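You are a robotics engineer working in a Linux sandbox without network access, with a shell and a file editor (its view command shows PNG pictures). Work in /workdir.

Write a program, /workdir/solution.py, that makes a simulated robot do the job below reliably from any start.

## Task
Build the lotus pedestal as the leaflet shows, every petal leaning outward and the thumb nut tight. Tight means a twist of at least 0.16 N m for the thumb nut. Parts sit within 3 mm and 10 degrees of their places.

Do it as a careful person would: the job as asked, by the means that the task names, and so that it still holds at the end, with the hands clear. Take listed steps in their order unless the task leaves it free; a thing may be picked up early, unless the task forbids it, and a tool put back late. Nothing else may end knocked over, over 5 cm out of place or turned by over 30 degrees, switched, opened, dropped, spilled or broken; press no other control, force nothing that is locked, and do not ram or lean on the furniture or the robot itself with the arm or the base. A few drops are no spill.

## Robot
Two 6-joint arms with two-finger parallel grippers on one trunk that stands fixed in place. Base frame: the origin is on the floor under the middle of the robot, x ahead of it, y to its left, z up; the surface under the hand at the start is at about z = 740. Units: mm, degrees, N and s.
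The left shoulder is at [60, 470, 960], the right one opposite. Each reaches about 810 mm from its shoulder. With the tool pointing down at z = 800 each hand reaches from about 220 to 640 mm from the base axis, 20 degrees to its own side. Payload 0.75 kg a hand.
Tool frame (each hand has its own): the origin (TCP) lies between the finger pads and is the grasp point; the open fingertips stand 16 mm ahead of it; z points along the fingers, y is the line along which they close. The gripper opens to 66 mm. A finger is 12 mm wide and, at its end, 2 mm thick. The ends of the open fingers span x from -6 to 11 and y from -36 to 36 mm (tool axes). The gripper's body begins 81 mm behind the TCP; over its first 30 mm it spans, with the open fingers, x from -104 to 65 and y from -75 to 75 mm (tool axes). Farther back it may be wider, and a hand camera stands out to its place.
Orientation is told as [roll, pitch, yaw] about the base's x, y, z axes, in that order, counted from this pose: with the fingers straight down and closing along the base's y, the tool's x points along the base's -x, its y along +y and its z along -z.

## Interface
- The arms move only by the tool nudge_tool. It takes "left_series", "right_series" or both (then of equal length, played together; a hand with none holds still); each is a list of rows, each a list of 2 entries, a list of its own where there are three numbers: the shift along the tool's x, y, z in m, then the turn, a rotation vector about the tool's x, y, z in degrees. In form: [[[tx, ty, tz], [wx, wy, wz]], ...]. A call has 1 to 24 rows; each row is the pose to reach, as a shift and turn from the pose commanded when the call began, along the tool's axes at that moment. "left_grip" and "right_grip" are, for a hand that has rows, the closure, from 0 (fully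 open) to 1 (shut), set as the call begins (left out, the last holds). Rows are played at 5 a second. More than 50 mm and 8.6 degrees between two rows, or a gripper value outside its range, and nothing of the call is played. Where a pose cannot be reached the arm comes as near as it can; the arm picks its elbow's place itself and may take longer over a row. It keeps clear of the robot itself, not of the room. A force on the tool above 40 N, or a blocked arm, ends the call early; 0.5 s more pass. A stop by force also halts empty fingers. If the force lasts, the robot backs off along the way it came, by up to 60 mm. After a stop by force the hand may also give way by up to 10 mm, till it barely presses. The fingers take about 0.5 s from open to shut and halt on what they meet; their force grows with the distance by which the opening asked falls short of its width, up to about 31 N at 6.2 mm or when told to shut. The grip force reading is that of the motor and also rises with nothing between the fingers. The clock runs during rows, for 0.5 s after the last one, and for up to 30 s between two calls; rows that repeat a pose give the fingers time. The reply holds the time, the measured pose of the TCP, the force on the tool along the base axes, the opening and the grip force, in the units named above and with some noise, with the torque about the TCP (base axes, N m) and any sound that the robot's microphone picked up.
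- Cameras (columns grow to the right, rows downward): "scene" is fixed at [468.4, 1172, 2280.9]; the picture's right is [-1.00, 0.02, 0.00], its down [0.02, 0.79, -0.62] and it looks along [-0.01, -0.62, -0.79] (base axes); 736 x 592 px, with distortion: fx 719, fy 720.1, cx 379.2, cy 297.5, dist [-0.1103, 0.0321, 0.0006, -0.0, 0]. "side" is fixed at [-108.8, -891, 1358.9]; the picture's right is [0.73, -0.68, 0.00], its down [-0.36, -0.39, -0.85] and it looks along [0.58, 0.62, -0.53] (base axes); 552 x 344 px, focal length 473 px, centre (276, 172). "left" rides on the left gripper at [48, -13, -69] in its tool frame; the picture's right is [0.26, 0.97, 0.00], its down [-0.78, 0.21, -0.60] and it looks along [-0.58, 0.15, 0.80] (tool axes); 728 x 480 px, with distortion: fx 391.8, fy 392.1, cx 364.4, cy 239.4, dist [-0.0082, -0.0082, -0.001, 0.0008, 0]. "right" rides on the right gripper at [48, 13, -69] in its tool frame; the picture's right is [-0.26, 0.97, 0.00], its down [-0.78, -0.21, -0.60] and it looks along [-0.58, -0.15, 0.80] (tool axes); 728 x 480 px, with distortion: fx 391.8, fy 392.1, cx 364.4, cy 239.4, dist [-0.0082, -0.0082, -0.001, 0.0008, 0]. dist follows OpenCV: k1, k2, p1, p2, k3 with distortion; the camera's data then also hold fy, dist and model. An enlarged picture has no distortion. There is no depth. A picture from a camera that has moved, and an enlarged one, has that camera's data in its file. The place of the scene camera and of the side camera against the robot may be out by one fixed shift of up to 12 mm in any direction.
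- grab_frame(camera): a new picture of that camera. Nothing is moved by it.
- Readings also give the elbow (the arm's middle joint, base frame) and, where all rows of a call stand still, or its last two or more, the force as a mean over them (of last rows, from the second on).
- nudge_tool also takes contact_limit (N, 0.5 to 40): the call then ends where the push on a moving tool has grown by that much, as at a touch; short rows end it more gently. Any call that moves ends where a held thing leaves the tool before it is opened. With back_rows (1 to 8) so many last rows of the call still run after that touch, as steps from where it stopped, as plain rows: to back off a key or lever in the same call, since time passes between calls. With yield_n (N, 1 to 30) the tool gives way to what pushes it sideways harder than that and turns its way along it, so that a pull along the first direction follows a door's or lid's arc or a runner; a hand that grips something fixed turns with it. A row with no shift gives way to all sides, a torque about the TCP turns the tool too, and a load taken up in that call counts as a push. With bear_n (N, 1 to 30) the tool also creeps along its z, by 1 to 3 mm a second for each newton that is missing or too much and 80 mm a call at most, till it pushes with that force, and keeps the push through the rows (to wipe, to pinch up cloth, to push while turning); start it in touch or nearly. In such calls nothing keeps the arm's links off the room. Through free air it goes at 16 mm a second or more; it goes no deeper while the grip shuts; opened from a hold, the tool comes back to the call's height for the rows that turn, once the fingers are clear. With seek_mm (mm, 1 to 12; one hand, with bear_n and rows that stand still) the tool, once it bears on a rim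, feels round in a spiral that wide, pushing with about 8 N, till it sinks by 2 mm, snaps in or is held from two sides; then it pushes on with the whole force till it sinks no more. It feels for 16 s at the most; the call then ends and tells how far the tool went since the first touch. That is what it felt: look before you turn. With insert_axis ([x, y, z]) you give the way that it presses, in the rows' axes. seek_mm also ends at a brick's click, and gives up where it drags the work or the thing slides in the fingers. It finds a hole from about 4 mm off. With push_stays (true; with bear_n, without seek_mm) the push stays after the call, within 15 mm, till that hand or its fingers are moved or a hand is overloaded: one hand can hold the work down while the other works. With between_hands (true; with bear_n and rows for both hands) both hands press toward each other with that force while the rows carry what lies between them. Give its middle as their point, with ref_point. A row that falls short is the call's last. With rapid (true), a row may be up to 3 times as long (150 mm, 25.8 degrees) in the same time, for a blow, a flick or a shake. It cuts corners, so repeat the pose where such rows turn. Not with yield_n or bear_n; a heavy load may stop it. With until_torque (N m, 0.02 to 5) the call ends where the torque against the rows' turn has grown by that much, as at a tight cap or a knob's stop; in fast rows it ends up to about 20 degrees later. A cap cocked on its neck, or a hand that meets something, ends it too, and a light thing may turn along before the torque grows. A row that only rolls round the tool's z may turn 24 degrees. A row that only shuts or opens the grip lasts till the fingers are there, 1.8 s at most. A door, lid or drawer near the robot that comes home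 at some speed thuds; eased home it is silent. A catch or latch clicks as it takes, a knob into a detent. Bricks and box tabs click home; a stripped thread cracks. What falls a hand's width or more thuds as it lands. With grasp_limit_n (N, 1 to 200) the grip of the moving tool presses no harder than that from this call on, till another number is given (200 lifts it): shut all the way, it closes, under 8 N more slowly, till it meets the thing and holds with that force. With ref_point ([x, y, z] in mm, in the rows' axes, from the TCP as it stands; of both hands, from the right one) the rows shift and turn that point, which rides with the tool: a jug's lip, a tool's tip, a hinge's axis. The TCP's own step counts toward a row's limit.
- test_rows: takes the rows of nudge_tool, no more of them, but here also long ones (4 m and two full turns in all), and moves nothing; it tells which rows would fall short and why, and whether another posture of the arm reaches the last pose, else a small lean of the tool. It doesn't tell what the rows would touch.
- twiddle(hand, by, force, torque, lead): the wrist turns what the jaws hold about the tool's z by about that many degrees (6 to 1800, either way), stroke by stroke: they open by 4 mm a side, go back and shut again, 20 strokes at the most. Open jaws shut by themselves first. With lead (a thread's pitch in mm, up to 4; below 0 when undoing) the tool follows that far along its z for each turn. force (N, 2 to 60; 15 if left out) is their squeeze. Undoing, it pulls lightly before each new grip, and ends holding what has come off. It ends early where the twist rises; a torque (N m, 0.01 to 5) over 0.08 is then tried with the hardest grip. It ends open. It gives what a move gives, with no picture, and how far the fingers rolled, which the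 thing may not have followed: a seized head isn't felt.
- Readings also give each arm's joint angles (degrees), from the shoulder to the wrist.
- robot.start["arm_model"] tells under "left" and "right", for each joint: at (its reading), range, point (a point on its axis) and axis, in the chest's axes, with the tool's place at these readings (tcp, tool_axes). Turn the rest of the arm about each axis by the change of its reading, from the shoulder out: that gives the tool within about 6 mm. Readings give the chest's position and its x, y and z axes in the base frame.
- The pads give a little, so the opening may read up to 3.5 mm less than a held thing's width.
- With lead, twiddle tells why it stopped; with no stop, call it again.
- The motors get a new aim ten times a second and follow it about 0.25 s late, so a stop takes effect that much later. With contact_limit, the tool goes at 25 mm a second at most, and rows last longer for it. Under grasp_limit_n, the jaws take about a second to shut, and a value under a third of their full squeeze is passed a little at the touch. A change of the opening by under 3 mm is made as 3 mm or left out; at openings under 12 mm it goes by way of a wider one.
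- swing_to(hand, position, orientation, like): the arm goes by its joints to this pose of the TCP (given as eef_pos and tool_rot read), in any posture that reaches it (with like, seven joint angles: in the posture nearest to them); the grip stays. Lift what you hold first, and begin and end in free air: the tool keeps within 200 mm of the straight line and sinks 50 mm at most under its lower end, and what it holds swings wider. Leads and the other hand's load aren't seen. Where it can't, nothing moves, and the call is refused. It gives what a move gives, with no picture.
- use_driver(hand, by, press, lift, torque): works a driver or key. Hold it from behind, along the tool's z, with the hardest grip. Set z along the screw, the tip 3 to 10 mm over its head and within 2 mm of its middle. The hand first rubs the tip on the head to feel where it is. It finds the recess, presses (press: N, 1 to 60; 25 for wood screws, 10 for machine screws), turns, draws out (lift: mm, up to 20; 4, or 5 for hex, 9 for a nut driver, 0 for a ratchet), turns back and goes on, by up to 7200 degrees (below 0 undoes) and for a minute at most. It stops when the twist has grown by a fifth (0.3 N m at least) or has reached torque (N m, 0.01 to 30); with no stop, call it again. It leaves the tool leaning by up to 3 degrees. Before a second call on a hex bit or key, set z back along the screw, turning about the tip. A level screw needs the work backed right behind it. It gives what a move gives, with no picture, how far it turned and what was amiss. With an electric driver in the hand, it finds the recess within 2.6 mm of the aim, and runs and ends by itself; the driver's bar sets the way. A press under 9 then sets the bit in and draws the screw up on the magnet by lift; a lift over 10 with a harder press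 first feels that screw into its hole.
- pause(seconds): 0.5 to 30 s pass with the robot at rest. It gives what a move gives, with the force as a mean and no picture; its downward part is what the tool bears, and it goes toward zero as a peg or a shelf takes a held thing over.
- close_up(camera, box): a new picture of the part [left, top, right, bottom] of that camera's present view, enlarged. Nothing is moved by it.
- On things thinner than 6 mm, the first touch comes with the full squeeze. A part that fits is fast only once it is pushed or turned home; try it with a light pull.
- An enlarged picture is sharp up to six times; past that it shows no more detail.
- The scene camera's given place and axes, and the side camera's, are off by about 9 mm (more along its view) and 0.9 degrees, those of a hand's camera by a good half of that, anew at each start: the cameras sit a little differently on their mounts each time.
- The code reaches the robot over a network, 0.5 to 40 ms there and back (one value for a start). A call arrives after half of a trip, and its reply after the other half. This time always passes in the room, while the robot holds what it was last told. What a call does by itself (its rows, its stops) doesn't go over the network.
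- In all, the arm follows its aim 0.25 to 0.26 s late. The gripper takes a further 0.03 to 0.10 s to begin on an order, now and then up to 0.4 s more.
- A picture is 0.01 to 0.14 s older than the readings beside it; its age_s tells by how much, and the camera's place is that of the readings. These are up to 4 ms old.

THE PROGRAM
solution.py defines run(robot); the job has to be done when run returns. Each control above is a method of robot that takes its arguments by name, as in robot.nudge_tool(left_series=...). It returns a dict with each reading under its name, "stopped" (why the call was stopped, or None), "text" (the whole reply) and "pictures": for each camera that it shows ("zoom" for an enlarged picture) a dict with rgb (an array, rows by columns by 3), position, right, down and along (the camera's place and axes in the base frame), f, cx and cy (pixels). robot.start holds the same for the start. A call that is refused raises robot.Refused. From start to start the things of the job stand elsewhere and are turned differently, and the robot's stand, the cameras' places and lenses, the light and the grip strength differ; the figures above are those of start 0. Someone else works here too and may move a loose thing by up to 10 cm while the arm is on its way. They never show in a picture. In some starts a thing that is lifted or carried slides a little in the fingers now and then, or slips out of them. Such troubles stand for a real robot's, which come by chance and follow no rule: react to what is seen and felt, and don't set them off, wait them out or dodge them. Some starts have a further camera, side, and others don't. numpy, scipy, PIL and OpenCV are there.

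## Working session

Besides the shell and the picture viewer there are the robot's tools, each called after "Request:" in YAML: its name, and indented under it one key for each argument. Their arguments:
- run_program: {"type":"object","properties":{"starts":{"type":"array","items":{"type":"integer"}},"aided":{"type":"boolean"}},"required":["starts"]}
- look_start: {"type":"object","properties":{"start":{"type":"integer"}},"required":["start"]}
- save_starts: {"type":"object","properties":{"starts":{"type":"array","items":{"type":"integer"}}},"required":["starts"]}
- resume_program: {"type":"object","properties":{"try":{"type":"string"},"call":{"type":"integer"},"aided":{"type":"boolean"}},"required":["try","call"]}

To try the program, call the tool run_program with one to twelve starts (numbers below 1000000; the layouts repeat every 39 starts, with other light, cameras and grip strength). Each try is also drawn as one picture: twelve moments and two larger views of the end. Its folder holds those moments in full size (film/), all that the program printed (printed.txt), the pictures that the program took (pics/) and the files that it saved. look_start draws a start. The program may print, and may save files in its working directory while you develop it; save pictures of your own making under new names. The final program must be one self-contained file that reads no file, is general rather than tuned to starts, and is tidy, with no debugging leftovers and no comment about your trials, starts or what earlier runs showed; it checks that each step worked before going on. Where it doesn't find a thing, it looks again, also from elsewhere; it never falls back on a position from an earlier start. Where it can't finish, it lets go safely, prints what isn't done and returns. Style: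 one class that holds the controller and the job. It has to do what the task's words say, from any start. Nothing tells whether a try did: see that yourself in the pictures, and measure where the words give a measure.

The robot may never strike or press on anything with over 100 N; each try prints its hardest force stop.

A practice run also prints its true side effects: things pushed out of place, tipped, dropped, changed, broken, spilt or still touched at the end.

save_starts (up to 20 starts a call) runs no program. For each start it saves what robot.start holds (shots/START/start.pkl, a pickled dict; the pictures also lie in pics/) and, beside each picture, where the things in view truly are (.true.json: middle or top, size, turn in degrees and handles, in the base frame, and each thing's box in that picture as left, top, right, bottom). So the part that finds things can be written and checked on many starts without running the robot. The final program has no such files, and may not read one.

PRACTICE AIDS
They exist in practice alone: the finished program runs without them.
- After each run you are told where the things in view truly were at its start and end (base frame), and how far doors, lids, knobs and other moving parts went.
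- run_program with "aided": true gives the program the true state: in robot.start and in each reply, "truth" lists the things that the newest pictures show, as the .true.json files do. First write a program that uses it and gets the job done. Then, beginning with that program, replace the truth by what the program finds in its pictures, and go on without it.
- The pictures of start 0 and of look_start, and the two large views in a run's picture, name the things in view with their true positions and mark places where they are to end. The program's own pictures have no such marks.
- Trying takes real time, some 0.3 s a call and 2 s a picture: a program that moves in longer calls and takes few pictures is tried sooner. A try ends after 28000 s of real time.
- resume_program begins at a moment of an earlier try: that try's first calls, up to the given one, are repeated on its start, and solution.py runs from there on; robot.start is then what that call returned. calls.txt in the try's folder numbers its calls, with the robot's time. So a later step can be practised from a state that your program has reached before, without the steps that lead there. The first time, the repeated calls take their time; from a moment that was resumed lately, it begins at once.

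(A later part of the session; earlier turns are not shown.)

```bash
cd /workdir; ls; wc -l src/*.py w/*.py; cat w/build.sh
```

```text
__pycache__
old
pics
runs
shots
solution.py
src
start0
w
   116 src/a_geom.py
   126 src/b_mesh.py
   110 src/c_parts.py
   184 src/d_vision.py
    68 src/e_arm.py
   289 src/f_control.py
    77 src/g_calib.py
   970 w/all.py
   119 w/base0.py
    48 w/dev.py
    18 w/draw.py
    11 w/lib.py
    60 w/m_arm.py
    21 w/m_base.py
    27 w/m_finger.py
    21 w/m_lag.py
    41 w/m_petal.py
    31 w/m_petal2.py
    33 w/m_round.py
    12 w/mont.py
    23 w/sysid.py
    17 w/t.py
    34 w/tail.py
    32 w/x1.py
  2488 total
#!/bin/bash
# build.sh experiment.py
cd /workdir; cat src/[a-z]_*.py w/tail.py $1 > solution.py; python3 -m py_compile solution.py
```

```bash
cd /workdir; cat src/a_geom.py src/b_mesh.py src/c_parts.py
```

```text
"""Builds the lotus pedestal with two arms and their hand cameras."""
from types import SimpleNamespace as Record

import cv2
import numpy as np

cv2.setNumThreads(1)

X, Y, Z = np.eye(3)
TABLE = 740.0


# ---------------------------------------------------------------- geometry
# Poses are 4 x 4 matrices. Lengths are in mm and angles in degrees.

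def norm(v):
    return float(np.linalg.norm(v))


def unit(v):
    return np.asarray(v, float) / norm(v)


def cross(a, b):
    return np.array([a[1] * b[2] - a[2] * b[1], a[2] * b[0] - a[0] * b[2], a[0] * b[1] - a[1] * b[0]])


def wrap(angle, period=360.0):
    return (angle + period / 2) % period - period / 2


def bearing(v):
    return float(np.degrees(np.arctan2(v[1], v[0])))


def heading(angle, rise=0.0):
    angle, rise = np.radians([angle, rise])
    return np.array([np.cos(angle) * np.cos(rise), np.sin(angle) * np.cos(rise), np.sin(rise)])


def angle_between(a, b):
    return float(np.degrees(np.arccos(np.clip(unit(a) @ unit(b), -1, 1))))


def shift(v):
    pose = np.eye(4)
    pose[:3, 3] = v
    return pose


def turn(rotation_vector):
    pose = np.eye(4)
    pose[:3, :3] = cv2.Rodrigues(np.radians(np.asarray(rotation_vector, float)))[0]
    return pose


def turn_of(pose):
    """The rotation vector of a pose."""
    r = pose[:3, :3]
    axis = np.array([r[2, 1] - r[1, 2], r[0, 2] - r[2, 0], r[1, 0] - r[0, 1]]) / 2
    sine, cosine = norm(axis), (np.trace(r) - 1) / 2
    if cosine < -0.99:
        return np.degrees(cv2.Rodrigues(r)[0].ravel())
    return np.degrees(axis * (np.arctan2(sine, cosine) / sine if sine > 1e-9 else 1.0))


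def inverse(pose):
    back = np.eye(4)
    back[:3, :3] = pose[:3, :3].T
    back[:3, 3] = -pose[:3, :3].T @ pose[:3, 3]
    return back


def carry(pose, points):
    """Points of the pose's own frame, told in the outer frame."""
    return np.asarray(points, float) @ pose[:3, :3].T + pose[:3, 3]


def frame(origin, z_axis, x_hint):
    pose = shift(origin)
    pose[:3, 2] = unit(z_axis)
    pose[:3, 1] = unit(cross(z_axis, x_hint))
    pose[:3, 0] = cross(pose[:3, 1], pose[:3, 2])
    return pose


def moved(pose, step):
    """The pose shifted by step[:3] and turned about its own origin by step[3:]."""
    new = turn(step[3:]) @ pose
    new[:3, 3] = pose[:3, 3] + step[:3]
    return new


def step_between(a, b):
    """The step for which moved(a, step) is b."""
    return np.r_[b[:3, 3] - a[:3, 3], turn_of(b @ inverse(a))]


def upright(origin, yaw=0.0):
    return shift(origin) @ turn(Z * yaw)


def between(a, b, part):
    return moved(a, step_between(a, b) * part)


def least_squares(misfit, guess, rounds=4):
    """The values near guess for which the vector misfit(values) is shortest."""
    values = np.array(guess, float)
    for _ in range(rounds):
        here = misfit(values)
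        rates = np.array([misfit(values + step) - here for step in np.eye(len(values)) * 1e-3]).T / 1e-3
        values -= np.linalg.lstsq(rates, here, rcond=None)[0]
    return values


# ---------------------------------------------------------------- meshes

def loft(rings, closed=False):
    """Vertices and triangles of a skin over counter-clockwise rings, from the bottom up.

    A closed skin returns to its first ring, which leaves a bore; else both ends get a lid.
    """
    rings = np.asarray(rings, float)
    count, n = rings.shape[:2]
    k = np.arange(n)
    faces = []
    for i in range(count if closed else count - 1):
        a, b = i * n + k, i * n + (k + 1) % n
        c, d = (i + 1) % count * n + (k + 1) % n, (i + 1) % count * n + k
        faces += [np.c_[a, b, c], np.c_[a, c, d]]
    points = rings.reshape(-1, 3)
    if not closed:
        points = np.vstack([points, rings[0].mean(0), rings[-1].mean(0)])
        top = (count - 1) * n
        faces += [np.c_[(k + 1) % n, k, np.full(n, count * n)],
                  np.c_[top + k, top + (k + 1) % n, np.full(n, count * n + 1)]]
    return points, np.vstack(faces)


def circle(radius, z, n=36, scallop=0.0):
    """A ring of n points; scallop is the relative depth of twelve notches."""
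    angle = np.arange(n) * 2 * np.pi / n
    radius = radius * (1 - scallop * (1 - np.abs(np.cos(6 * angle))))
    return np.c_[radius * np.cos(angle), radius * np.sin(angle), np.full(n, z)]


def hexagon(across_flats, z, n=6):
    """A hexagon with a flat toward x, as a ring of n points."""
    angle = np.arange(n) * 360.0 / n + (30.0 if n == 6 else 0.0)
    radius = across_flats / 2 / np.cos(np.radians(wrap(angle, 60)))
    return np.c_[radius * np.cos(np.radians(angle)), radius * np.sin(np.radians(angle)), np.full(n, z)]


def rectangle(x, y, z):
    """A ring with the ranges x and y; a single number is a width about zero."""
    x, y = (sorted(span) if np.ndim(span) else (-span / 2, span / 2) for span in (x, y))
    return np.array([[x[0], y[0], z], [x[1], y[0], z], [x[1], y[1], z], [x[0], y[1], z]], float)


def block(x, y, z):
    return loft([rectangle(x, y, level) for level in z])


def turned_part(profile, n=36):
    """A round part with a bore, from its (radius, z) or (radius, z, scallop) corners."""
    return loft([circle(radius, z, n, *rest) for radius, z, *rest in profile], closed=True)


def mouth(corners):
    """A flat four-sided mark: the mouth of a slot."""
    return corners, np.array([[0, 1, 2], [0, 2, 3]])


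def face_normals(points, faces):
    a, b, c = points[faces.T]
    normals = np.cross(b - a, c - a)
    return normals / np.maximum(np.linalg.norm(normals, axis=1), 1e-9)[:, None]


def make_shape(*pieces, crease=55.0):
    """A mesh with its edges; those that bend by more than crease show as lines."""
    offsets = np.cumsum([0] + [len(points) for points, _ in pieces])
    points = np.vstack([points for points, _ in pieces])
    faces = np.vstack([faces + k for (_, faces), k in zip(pieces, offsets)])
    normals = face_normals(points, faces)
    sides = {pair: index for index, (i, j, k) in enumerate(faces.tolist()) for pair in ((i, j), (j, k), (k, i))}
    rows = np.array([(i, j, face, sides.get((j, i), face)) for (i, j), face in sides.items()
                     if i < j or (j, i) not in sides])
    bend = (normals[rows[:, 2]] * normals[rows[:, 3]]).sum(1)
    return Record(points=points, faces=faces, normals=normals, levels=(normals * points[faces[:, 0]]).sum(1),
                  edges=rows[:, :2], beside=rows[:, 2:],
                  sharp=(bend < np.cos(np.radians(crease))) | (rows[:, 2] == rows[:, 3]))


def shown_edges(shape, eye):
    """The edges that face the eye, and which are rims; a rim runs with the body on its left."""
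    front = (shape.normals @ eye > shape.levels)[shape.beside]
    rim = front[:, 0] != front[:, 1]
    shown = rim | (shape.sharp & front[:, 0])
    return np.where(front[:, :1], shape.edges, shape.edges[:, ::-1])[shown], rim[shown]


def make_solid(*pieces, spacing=7.0):
    """Convex pieces for clearance checks: their planes, and points along their edges."""
    planes, dots = [], []
    for points, faces in pieces:
        normals = []
        for normal in face_normals(points, faces):
            if norm(normal) > 0.5 and all(normal @ other < 0.985 for other in normals):
                normals.append(normal)
        planes.append(np.c_[normals, -(points @ np.transpose(normals)).max(0)])
        mesh = make_shape((points, faces), crease=10)
        for a, b in points[mesh.edges[mesh.sharp]]:
            dots.append(np.linspace(a, b, int(np.ceil(norm(b - a) / spacing)) + 1))
    dots = np.vstack(dots)
    dots = dots[np.unique(np.round(dots / (0.4 * spacing)), axis=0, return_index=True)[1]]
    middle = (dots.max(0) + dots.min(0)) / 2
    return Record(planes=np.vstack(planes), firsts=np.cumsum([0] + [len(p) for p in planes[:-1]]), dots=dots,
                  middle=middle, radius=np.linalg.norm(dots - middle, axis=1).max())


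def distances(solid, pose, points):
    """About how far each point lies outside the solid."""
    local = carry(inverse(pose), points)
    heights = solid.planes[:, :3] @ local.T + solid.planes[:, 3:]
    return np.maximum.reduceat(heights, solid.firsts).min(0)


def gap_between(first, second, enough=40.0):
    """The gap between two (solid, pose) bodies, up to enough."""
    gap = enough
    middles = [carry(pose, solid.middle) for solid, pose in (first, second)]
    if norm(middles[0] - middles[1]) < first[0].radius + second[0].radius + enough:
        for (solid, pose), (other, other_pose), middle in zip((first, second), (second, first), middles):
            dots = carry(other_pose, other.dots)
            dots = dots[((dots - middle) ** 2).sum(1) < (solid.radius + enough) ** 2]
            if len(dots):
                gap = min(gap, distances(solid, pose, dots).min())
    return float(gap)


# ---------------------------------------------------------------- the parts

def redness(colours):
    return np.clip((colours[..., 0] / (colours[..., 1] + 4) - 1.15) / 0.25, 0, 1)


def warmth(colours):
    """Pale wood and brass: warmer than the green table, yet not red."""
    red, green, blue = np.moveaxis(colours + 4, -1, 0)
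    return (np.clip((red / green - 0.93) / 0.08, 0, 1) * np.clip((1.9 - red / green) / 0.3, 0, 1)
            * np.clip((red / blue - 0.95) / 0.15, 0, 1))


def not_green(colours):
    return np.clip(((colours[..., 0] + 4) / (colours[..., 1] + 4) - 0.9) / 0.1, 0, 1)


def prism(radius, low, high):
    return loft([circle(radius, low, 12), circle(radius, high, 12)])


def make_base():
    post = loft([hexagon(16, 26), hexagon(16, 183), hexagon(8, 191.5)])
    foot = loft([hexagon(149, 0), hexagon(149, 10.5), hexagon(124.4, 10.5), hexagon(124.4, 26)])
    stud = loft([circle(3, 191.5, 12), circle(3, 208, 12), circle(2, 209, 12)])
    return Record(name="base", shape=make_shape(foot, post, stud), tint=not_green, period=60,
                  solid=make_solid(loft([hexagon(149, 0), hexagon(149, 10.5), hexagon(124.4, 26)]), post,
                                   prism(3, 191, 209)))


def make_round(name, side, tint, mesh, hull, grip, period=0):
    """hull lists (radius, top) steps from the bottom up; grip is the (width, height) for the jaws."""
    lows = [0] + [top for _, top in hull]
    return Record(name=name, side=side, tint=tint, shape=make_shape(*mesh, crease=62), period=period,
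                  solid=make_solid(*[prism(radius, low, top) for (radius, top), low in zip(hull, lows)]),
                  radius=max(radius for radius, _ in hull), height=lows[-1], grip=grip)


def make_ring(name, side, tint, radius, hub, height, slot_radius, slot_width, slot_yaw):
    """A petal ring; its x is toward a flat of its bore, and a slot's x points outward."""
    slots = [turn(Z * (slot_yaw + 60 * k)) @ shift([slot_radius, 0, 14]) for k in range(6)]
    body = loft([circle(radius, 0), circle(radius, 14), circle(hub, 14), circle(hub, height),
                 hexagon(16.6, height, 36), hexagon(16.6, 0, 36)], closed=True)
    mouths = [mouth(carry(slot, rectangle(6.5, slot_width, 0.02))) for slot in slots]
    ring = make_round(name, side, tint, [body, *mouths], [(radius, 14), (hub, height)], (2 * hub, height - 7), 60)
    ring.slots = slots
    return ring


def make_petal(name, side, tint, ring, lean, length, tenon, offset, half_widths, keel):
    """Its origin is under its shoulder, z is along its tenon and it leans toward x.

    In the blade's frame z runs to the tip, x out of the back, and the origin is where it is widest.
    """
    stations = np.array([-0.02, 0.1, 0.2, 0.31, 0.42, 0.54, 0.66, 0.78, 0.89, 1.0]) * length
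    depths = 1.2 + keel * np.array([0.12, 0.62, 0.82, 0.95, 1.0, 0.96, 0.82, 0.6, 0.32, 0.0])
    blade = shift(Z * 4.3) @ turn(Y * lean) @ shift([offset, 0, stations[4]])
    rings = []
    for z, width, depth in zip(stations - stations[4], half_widths, depths):
        hollow, flank = 0.35 * (depth - 1.2) - 1.2, depth - 0.3 * (depth - 1.2)
        rings.append(carry(blade, [[-1.2, width, z], [hollow, 0, z], [-1.2, -width, z], [1.2, -width, z],
                                   [flank, -width / 2, z], [depth, 0, z], [flank, width / 2, z], [1.2, width, z]]))
    shoulder = block(8.2, tenon + 5, (0, 4.3))
    peg = loft([rectangle(3.4, tenon - 2.4, -10.5), rectangle(5.8, tenon, -8.1), rectangle(5.8, tenon, 0)])
    return Record(name=name, side=side, tint=tint, ring=ring, lean=lean, blade=blade, width=2 * max(half_widths),
                  shape=make_shape(loft(rings), shoulder, peg), solid=make_solid(loft(rings), shoulder, peg))


BASE = make_base()
SKIRT = make_round("petal skirt", 1, redness, [turned_part(
    [(56, 0, 0.11), (56, 3, 0.11), (42, 15, 0.11), (28, 18.5, 0.11), (24, 18.5), (24, 30), (9.6, 30), (9.6, 0)], 72)],
    [(56, 9), (48, 19), (24, 30)], (48, 25), 30)
BEAD = make_round("ribbed bead", 1, not_green, [turned_part(
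    [(18, 0), (25, 4.6), (26.7, 11), (25, 17.4), (18, 22), (9.6, 22), (9.6, 0)])], [(27, 22)], (53, 11))
PLATE = make_round("flower plate", -1, warmth, [turned_part(
    [(45, 0, 0.13), (45, 5, 0.13), (20, 5), (20, 17), (9.6, 17), (9.6, 0)], 72)], [(45, 5), (20, 17)], (40, 12), 30)
WIDE_RING = make_ring("wide petal ring", -1, redness, 46, 17, 28, 36, 13.6, 0)
NARROW_RING = make_ring("narrow petal ring", 1, warmth, 30, 14, 26, 23, 11.6, 30)
COLLAR = make_round("stamen collar", -1, warmth, [turned_part(
    [(16.8, 0), (16.8, 10.5), (13, 12), (9.6, 12), (9.6, 0)])], [(17, 12)], (34, 7))
POD = make_round("seed pod", -1, redness, [turned_part(
    [(16.5, 0), (22.5, 8.5), (27.5, 21), (29, 29), (29, 32), (9.6, 32), (9.6, 0)])], [(23, 9), (29, 32)], (58, 27))
NUT = make_round("thumb nut", -1, warmth, [turned_part(
    [(13, 0), (13, 10), (3, 10), (3, 0)])], [(13, 10)], (26, 6))
LARGE_PETAL = make_petal("large petal", 1, redness, WIDE_RING, 33.0, 64.8, 12.9, 2.85,
                         [9.2, 18.1, 23.1, 26.1, 27.3, 26.7, 23.4, 16.8, 8.5, 0.6], 6.2)
SMALL_PETAL = make_petal("small petal", -1, warmth, NARROW_RING, 29.5, 53.0, 10.9, 3.2,
                         [6.8, 12.0, 15.1, 17.0, 17.9, 17.4, 15.3, 11.1, 5.6, 0.5], 4.2)


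def make_finger(sign, margin=0.0):
    """The finger on the side of sign * y, with its tip's inner face at y = 0."""
    sections = [(-81, -18, 20, 4, 24), (-62, -26, 28, 4, 24), (-47, -25, 33, 3.5, 23), (-33, -18, 22, 3, 17),
                (16, -1, 11, 0, 2.3)]
    return loft([rectangle((x0 - margin, x1 + margin), (sign * (y0 - margin), sign * (y1 + margin)),
                           z + margin * (z > 0)) for z, x0, x1, y0, y1 in sections])


def make_palm(side):
    return [block((-22, 30), 150, (-110, -81)), block((-34, 24), 54, (-215, -110)),
            block((-108, -34), 46, (-148, -105)), block((20, 68), (-28 * side, 2 * side), (-98, -66))]


FINGER_COVERS = {sign: make_shape(make_finger(sign, 1.5)) for sign in (1, -1)}
FINGER_SOLIDS = {sign: make_solid(make_finger(sign), spacing=6) for sign in (1, -1)}
PALM_COVERS = {side: make_shape(*make_palm(side)) for side in (1, -1)}
PALM_SOLIDS = {side: make_solid(*make_palm(side), spacing=16) for side in (1, -1)}
FOREARM_SOLID = make_solid(block(64, 70, (-30, 330)), spacing=25)
```

```bash
cd /workdir; cat src/d_vision.py src/e_arm.py
```

```text
# ---------------------------------------------------------------- pictures

def make_view(picture):
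    """A picture without distortion, with the camera pose that the robot reports for it."""
    rgb, f = np.ascontiguousarray(picture["rgb"]), picture["f"]
    if "dist" in picture:
        lens = np.array([[f, 0, picture["cx"]], [0, picture["fy"], picture["cy"]], [0, 0, 1]])
        plain = lens.copy()
        plain[1, 1] = f
        rgb = cv2.undistort(rgb, lens, np.array(picture["dist"], float), None, plain)
    pose = frame(picture["position"], picture["along"], picture["right"])
    return Record(smooth=cv2.GaussianBlur(rgb.astype(np.float32), (0, 0), 1.0), f=f, pose=pose, reported=pose,
                  middle=np.array([picture["cx"], picture["cy"]]), size=np.array(rgb.shape[1::-1]),
                  covers=[], slopes=None)


def project(view, points):
    local = carry(inverse(view.pose), points)
    return view.middle + view.f * local[..., :2] / np.maximum(local[..., 2:], 1.0)


def on_level(view, pixels, height):
    """Where the rays through these pixels meet a level plane."""
    pixels = np.asarray(pixels, float)
    rays = np.concatenate([(pixels - view.middle) / view.f, np.ones_like(pixels[..., :1])], -1)
    rays = rays @ view.pose[:3, :3].T
    eye = view.pose[:3, 3]
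    return eye + rays * (height - eye[2]) / np.minimum(rays[..., 2:], -1e-3)


def inside(view, pixels, margin=2):
    return ((pixels > margin) & (pixels < view.size - 1 - margin)).all(-1)


def hidden(view, points, bodies):
    """Which points lie behind any of the (shape, pose) bodies."""
    eye = view.pose[:3, 3]
    rays = (points - eye).astype(np.float32)
    limit = 1 + 0.35 / np.linalg.norm(rays, axis=1)[:, None]
    covered = np.zeros(len(points), bool)
    pixels = project(view, points)
    for shape, pose in bodies:
        corners = carry(pose, shape.points)
        flat = project(view, corners)
        near = ~covered & ((pixels >= flat.min(0)) & (pixels <= flat.max(0))).all(1)
        if not near.any():
            continue
        faces = shape.faces[shape.normals @ carry(inverse(pose), eye) > shape.levels]
        a, b, c = (corners - eye)[faces.T].transpose(0, 2, 1)
        duals = cross(b, c), cross(c, a), cross(a, b)
        volume = np.minimum((duals[0] * a).sum(0), -1e-9)
        u, v, w = (rays[near] @ (dual / volume).astype(np.float32) for dual in duals)
        covered[near] = ((np.minimum(np.minimum(u, v), w) >= 0) & (u + v + w > limit[near])).any(1)
    return covered


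def edge_points(view, shape, pose, others=(), most=260):
    """Points on the shape's visible edges, with their pixels and outward normals there."""
    edges, rim = shown_edges(shape, carry(inverse(pose), view.pose[:3, 3]))
    corners = carry(pose, shape.points)
    keep = ((corners - view.pose[:3, 3]) @ view.pose[:3, 2] > 8)[edges].all(1)
    edges, rim = edges[keep], rim[keep]
    flat = project(view, corners)
    run = flat[edges[:, 1]] - flat[edges[:, 0]]
    length = np.maximum(np.linalg.norm(run, axis=1), 1e-6)
    counted = np.minimum(length, view.size[0])
    total = np.cumsum(counted)
    marks = np.arange(1.0, total[-1], max(3.0, total[-1] / (2 * most))) if len(total) else np.zeros(0)
    index = np.searchsorted(total, marks)
    part = (1 - (total[index] - marks) / counted[index])[:, None]
    points = corners[edges[index, 0]] * (1 - part) + corners[edges[index, 1]] * part
    pixels = project(view, points)
    keep = inside(view, pixels)
    keep[keep] = ~hidden(view, points[keep], [*view.covers, *others, (shape, pose)])
    index = index[keep]
    normals = np.c_[-run[index, 1], run[index, 0]] / length[index, None]
    return Record(points=points[keep], pixels=pixels[keep], normals=normals, rim=rim[index],
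                  edges=edges[index], part=part[keep])


def edges_across(view, marks, reach, tint=None):
    """Offsets and weights of the likeliest edges that cross each mark's normal.

    With a tint, a rim counts less where what lies inside it has another colour.
    """
    steps = np.arange(-reach, reach + 1)
    line = marks.pixels[:, None] + marks.normals[:, None] * np.arange(-reach - 4, reach + 5)[None, :, None]
    along = (marks.normals[:, ::-1] * [1, -1])[:, None]
    colours = sum(cv2.remap(view.smooth, (line + along * k).astype(np.float32), None, cv2.INTER_LINEAR,
                            borderMode=cv2.BORDER_REPLICATE) for k in (-2, 0, 2)) / 3
    slope = colours[:, 2:] - colours[:, :-2]
    hue = slope - colours[:, 1:-1] * (slope.sum(2) / (colours[:, 1:-1].sum(2) + 30))[..., None]
    size = np.sqrt((slope ** 2).sum(2) + 4 * (hue ** 2).sum(2))
    left, here, right = size[:, 2:-4], size[:, 3:-3], size[:, 4:-2]
    contrast = here / (colours[:, 4:-4].mean(2) + 25)
    weight = np.where((here >= left) & (here > right), np.clip((contrast - 0.04) / 0.2, 0, 1), 0)
    weight = weight * np.sqrt(here / (cv2.dilate(here, np.ones((1, 9), np.uint8)) + 1e-6))
    if tint is not None:
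        inner, outer = tint(colours[:, 1:-7]), tint(colours[:, 7:-1])
        weight = np.where(marks.rim[:, None], weight * (0.1 + 0.9 * inner) * (1 - 0.3 * outer), weight)
    offset = steps + (right - left) / np.maximum(4 * here - 2 * (left + right), 1e-6)
    best = np.argsort(-weight * np.exp(-(steps / reach) ** 2), axis=1)[:, :4]
    return np.take_along_axis(offset, best, 1), np.take_along_axis(weight, best, 1)


def pixel_rates(view, marks, origin):
    """Pixels along the marks' normals for each mm and degree of a step about origin."""
    local = carry(inverse(view.pose), marks.points)
    pull = np.c_[marks.normals, -(marks.normals * local[:, :2]).sum(1) / local[:, 2]] * view.f / local[:, 2:]
    pull = pull @ view.pose[:3, :3].T
    return np.c_[pull, np.radians(cross((marks.points - origin).T, pull.T).T)]


def oriented_edges(view):
    """For eight directions: how near each place is to an edge that faces that way (half size)."""
    logs = np.log(cv2.resize(view.smooth, None, fx=0.5, fy=0.5, interpolation=cv2.INTER_AREA) + 25)
    layers = np.dstack([logs.mean(2), 2 * (logs[..., 0] - logs[..., 1]), logs[..., 1] - logs[..., 2]])
    dx, dy = (cv2.Sobel(layers, cv2.CV_32F, *order, scale=0.25) for order in ((1, 0), (0, 1)))
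    sizes = [np.sqrt(((dx * np.float32(np.cos(a)) + dy * np.float32(np.sin(a))) ** 2).sum(2))
             for a in np.arange(8) * np.pi / 8]
    maps = []
    for k in range(8):
        clear = np.clip((sizes[k] - 1.5 * sizes[(k + 4) % 8] - 0.03) / 0.2, 0, 1)
        wide = cv2.GaussianBlur(cv2.dilate(clear, np.ones((3, 3), np.uint8)), (0, 0), 1.2)
        maps.append(np.pad(wide - cv2.blur(wide, (21, 21)) / 2, 81))
    return maps


def slide(view, shape, pose, reach, others=(), level=False):
    """The pose, moved by up to reach mm to where its edges match best, and that match.

    It moves across the line of sight or, with level, at its own height.
    """
    marks = edge_points(view, shape, pose, others, most=110)
    if len(marks.points) < 12:
        return pose, 0.0
    if view.slopes is None:
        view.slopes = oriented_edges(view)
    middle = marks.points.mean(0)
    scale = view.f / carry(inverse(view.pose), middle)[2]
    r = int(np.clip(reach * scale / 2, 2, 80))
    kinds = np.round(np.arctan2(marks.normals[:, 1], marks.normals[:, 0]) * 8 / np.pi).astype(int) % 8
    score = np.zeros((2 * r + 1, 2 * r + 1), np.float32)
    for (column, row), k in zip(((marks.pixels + 0.5) / 2).astype(int) + 81, kinds):
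        score += view.slopes[k][row - r:row + r + 1, column - r:column + r + 1]
    row, column = np.unravel_index(score.argmax(), score.shape)
    pixels = np.array([column - r, row - r]) * 2
    way = view.pose[:3, :2] @ (pixels / scale)
    if level:
        way = on_level(view, project(view, middle) + pixels, middle[2]) - middle
    return shift(way) @ pose, float(score.max() / len(kinds))


def fit(view, shape, pose, slack, others=(), tint=None, reaches=(16, 8, 4), expected=None):
    """Draws the shape's edges onto the picture's: the pose, and the share of edges that bear it out.

    slack is how far the pose may be from the expected one: six standard deviations (mm and
    degrees along the base axes), or their covariance.
    """
    expected = pose if expected is None else expected
    slack = np.asarray(slack, float)
    prior = np.linalg.inv(np.diag(slack ** 2) if slack.ndim == 1 else slack)
    for reach in reaches:
        marks = edge_points(view, shape, pose, others, most=260 if reach < 6 else 150)
        count = len(marks.points)
        if count < 12:
            return Record(pose=pose, support=0.0, count=count, spread=np.linalg.inv(prior))
        offsets, weights = edges_across(view, marks, reach, tint)
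        rates = pixel_rates(view, marks, pose[:3, 3])
        drift, step = step_between(expected, pose), np.zeros(6)
        for sigma in np.geomspace(reach / 2, max(reach / 7, 0.7), 7):
            miss = offsets - (rates @ step)[:, None]
            belief = weights * np.exp(-0.5 * (miss / sigma) ** 2)
            belief /= belief.sum(1, keepdims=True) + 0.15
            trust = min(1.0, 100 / count) / max(sigma, 1.0) ** 2
            stiffness = trust * (rates.T * belief.sum(1)) @ rates + prior
            step += np.linalg.solve(stiffness, trust * rates.T @ (belief * miss).sum(1) - prior @ (drift + step))
        pose = moved(pose, step)
    miss = offsets - (rates @ step)[:, None]
    allowed = max(1.2, 0.3 * view.f / norm(marks.points.mean(0) - view.pose[:3, 3]))
    hits = (np.minimum(2 * weights, 1) * np.exp(-0.5 * (miss / allowed) ** 2)).max(1)
    return Record(pose=pose, support=float(hits.mean()), count=count, spread=np.linalg.inv(stiffness))


# ---------------------------------------------------------------- arm kinematics
# side is 1 for the left arm and -1 for the right one; joints are the six that move.

UPPER_ARM, ELBOW_OFFSET, FOREARM, HAND = 305.9, 11.24, 300.0, 199.9
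LOWEST = np.array([-100, -60, 19, -170, 10, -171.0])
HIGHEST = np.array([130, 67, 150, 170, 121, 171.0])


def shoulder_of(side):
    return np.array([60.0, 470.0 * side, 960.0])


def about_z(angle):
    c, s = np.cos(np.radians(angle)), np.sin(np.radians(angle))
    return np.array([[c, -s, 0], [s, c, 0], [0, 0, 1.0]])


def about_y(angle):
    c, s = np.cos(np.radians(angle)), np.sin(np.radians(angle))
    return np.array([[c, 0, s], [0, 1.0, 0], [-s, 0, c]])


def elbow_of(side, joints):
    return shoulder_of(side) + UPPER_ARM * heading(-side * joints[0], 90 - joints[1] - ELBOW_OFFSET)


def tool_of(side, joints):
    forearm = about_z(-side * joints[0]) @ about_y(joints[1] + joints[2])
    pose = np.eye(4)
    pose[:3, :3] = forearm @ about_z(-side * joints[3]) @ about_y(joints[4]) @ about_z(-side * joints[5])
    pose[:3, 3] = elbow_of(side, joints) + FOREARM * forearm[:, 2] + HAND * pose[:3, 2]
    return pose


def joints_of(side, pose):
    """The joints for a tool pose with the wrist bent forward, or None beyond the arm's length."""
    wrist = pose[:3, 3] - HAND * pose[:3, 2] - shoulder_of(side)
    cosine = (wrist @ wrist - UPPER_ARM ** 2 - FOREARM ** 2) / (2 * UPPER_ARM * FOREARM)
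    if abs(cosine) > 1:
        return None
    bend = np.arccos(cosine)
    lean = np.arctan2(norm(wrist[:2]), wrist[2]) - np.arctan2(FOREARM * np.sin(bend), UPPER_ARM + FOREARM * cosine)
    lean, bend, swing = np.degrees(lean), np.degrees(bend), bearing(wrist)
    r = (about_z(swing) @ about_y(lean + bend)).T @ pose[:3, :3]
    return np.array([-side * swing, lean - ELBOW_OFFSET, bend + ELBOW_OFFSET, -side * bearing(r[:2, 2]),
                     np.degrees(np.arccos(np.clip(r[2, 2], -1, 1))), -side * bearing([-r[2, 0], r[2, 1]])])


def reading_pose(position, rotation):
    roll, pitch, yaw = rotation
    return shift(position) @ turn(Z * yaw) @ turn(Y * pitch) @ turn(X * roll) @ turn(Y * 180)


def camera_mount(side):
    return frame([48, -13 * side, -68.5], [-0.577, 0.154 * side, 0.802], [0.258 * side, 0.966, 0])


def usual_lag(side, joints):
    """How far a command leads each joint at rest: after it moved up (row 0) and down (row 1)."""
    tool = tool_of(side, joints)
    way = heading(-side * joints[0])
    levers = [(point - shoulder_of(side)) @ way
              for point in (elbow_of(side, joints), tool[:3, 3] - HAND * tool[:3, 2], tool[:3, 3])]
    load = np.dot(levers, [0.008, 0.0078, 0.0037])
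    return np.array([[0.15, -0.04 * load, 0.15, 0.25, 0.1, 0.2],
                     [-0.18, -1.0 - 0.17 * load, -0.55, -0.22, -0.35, -0.2]])
```

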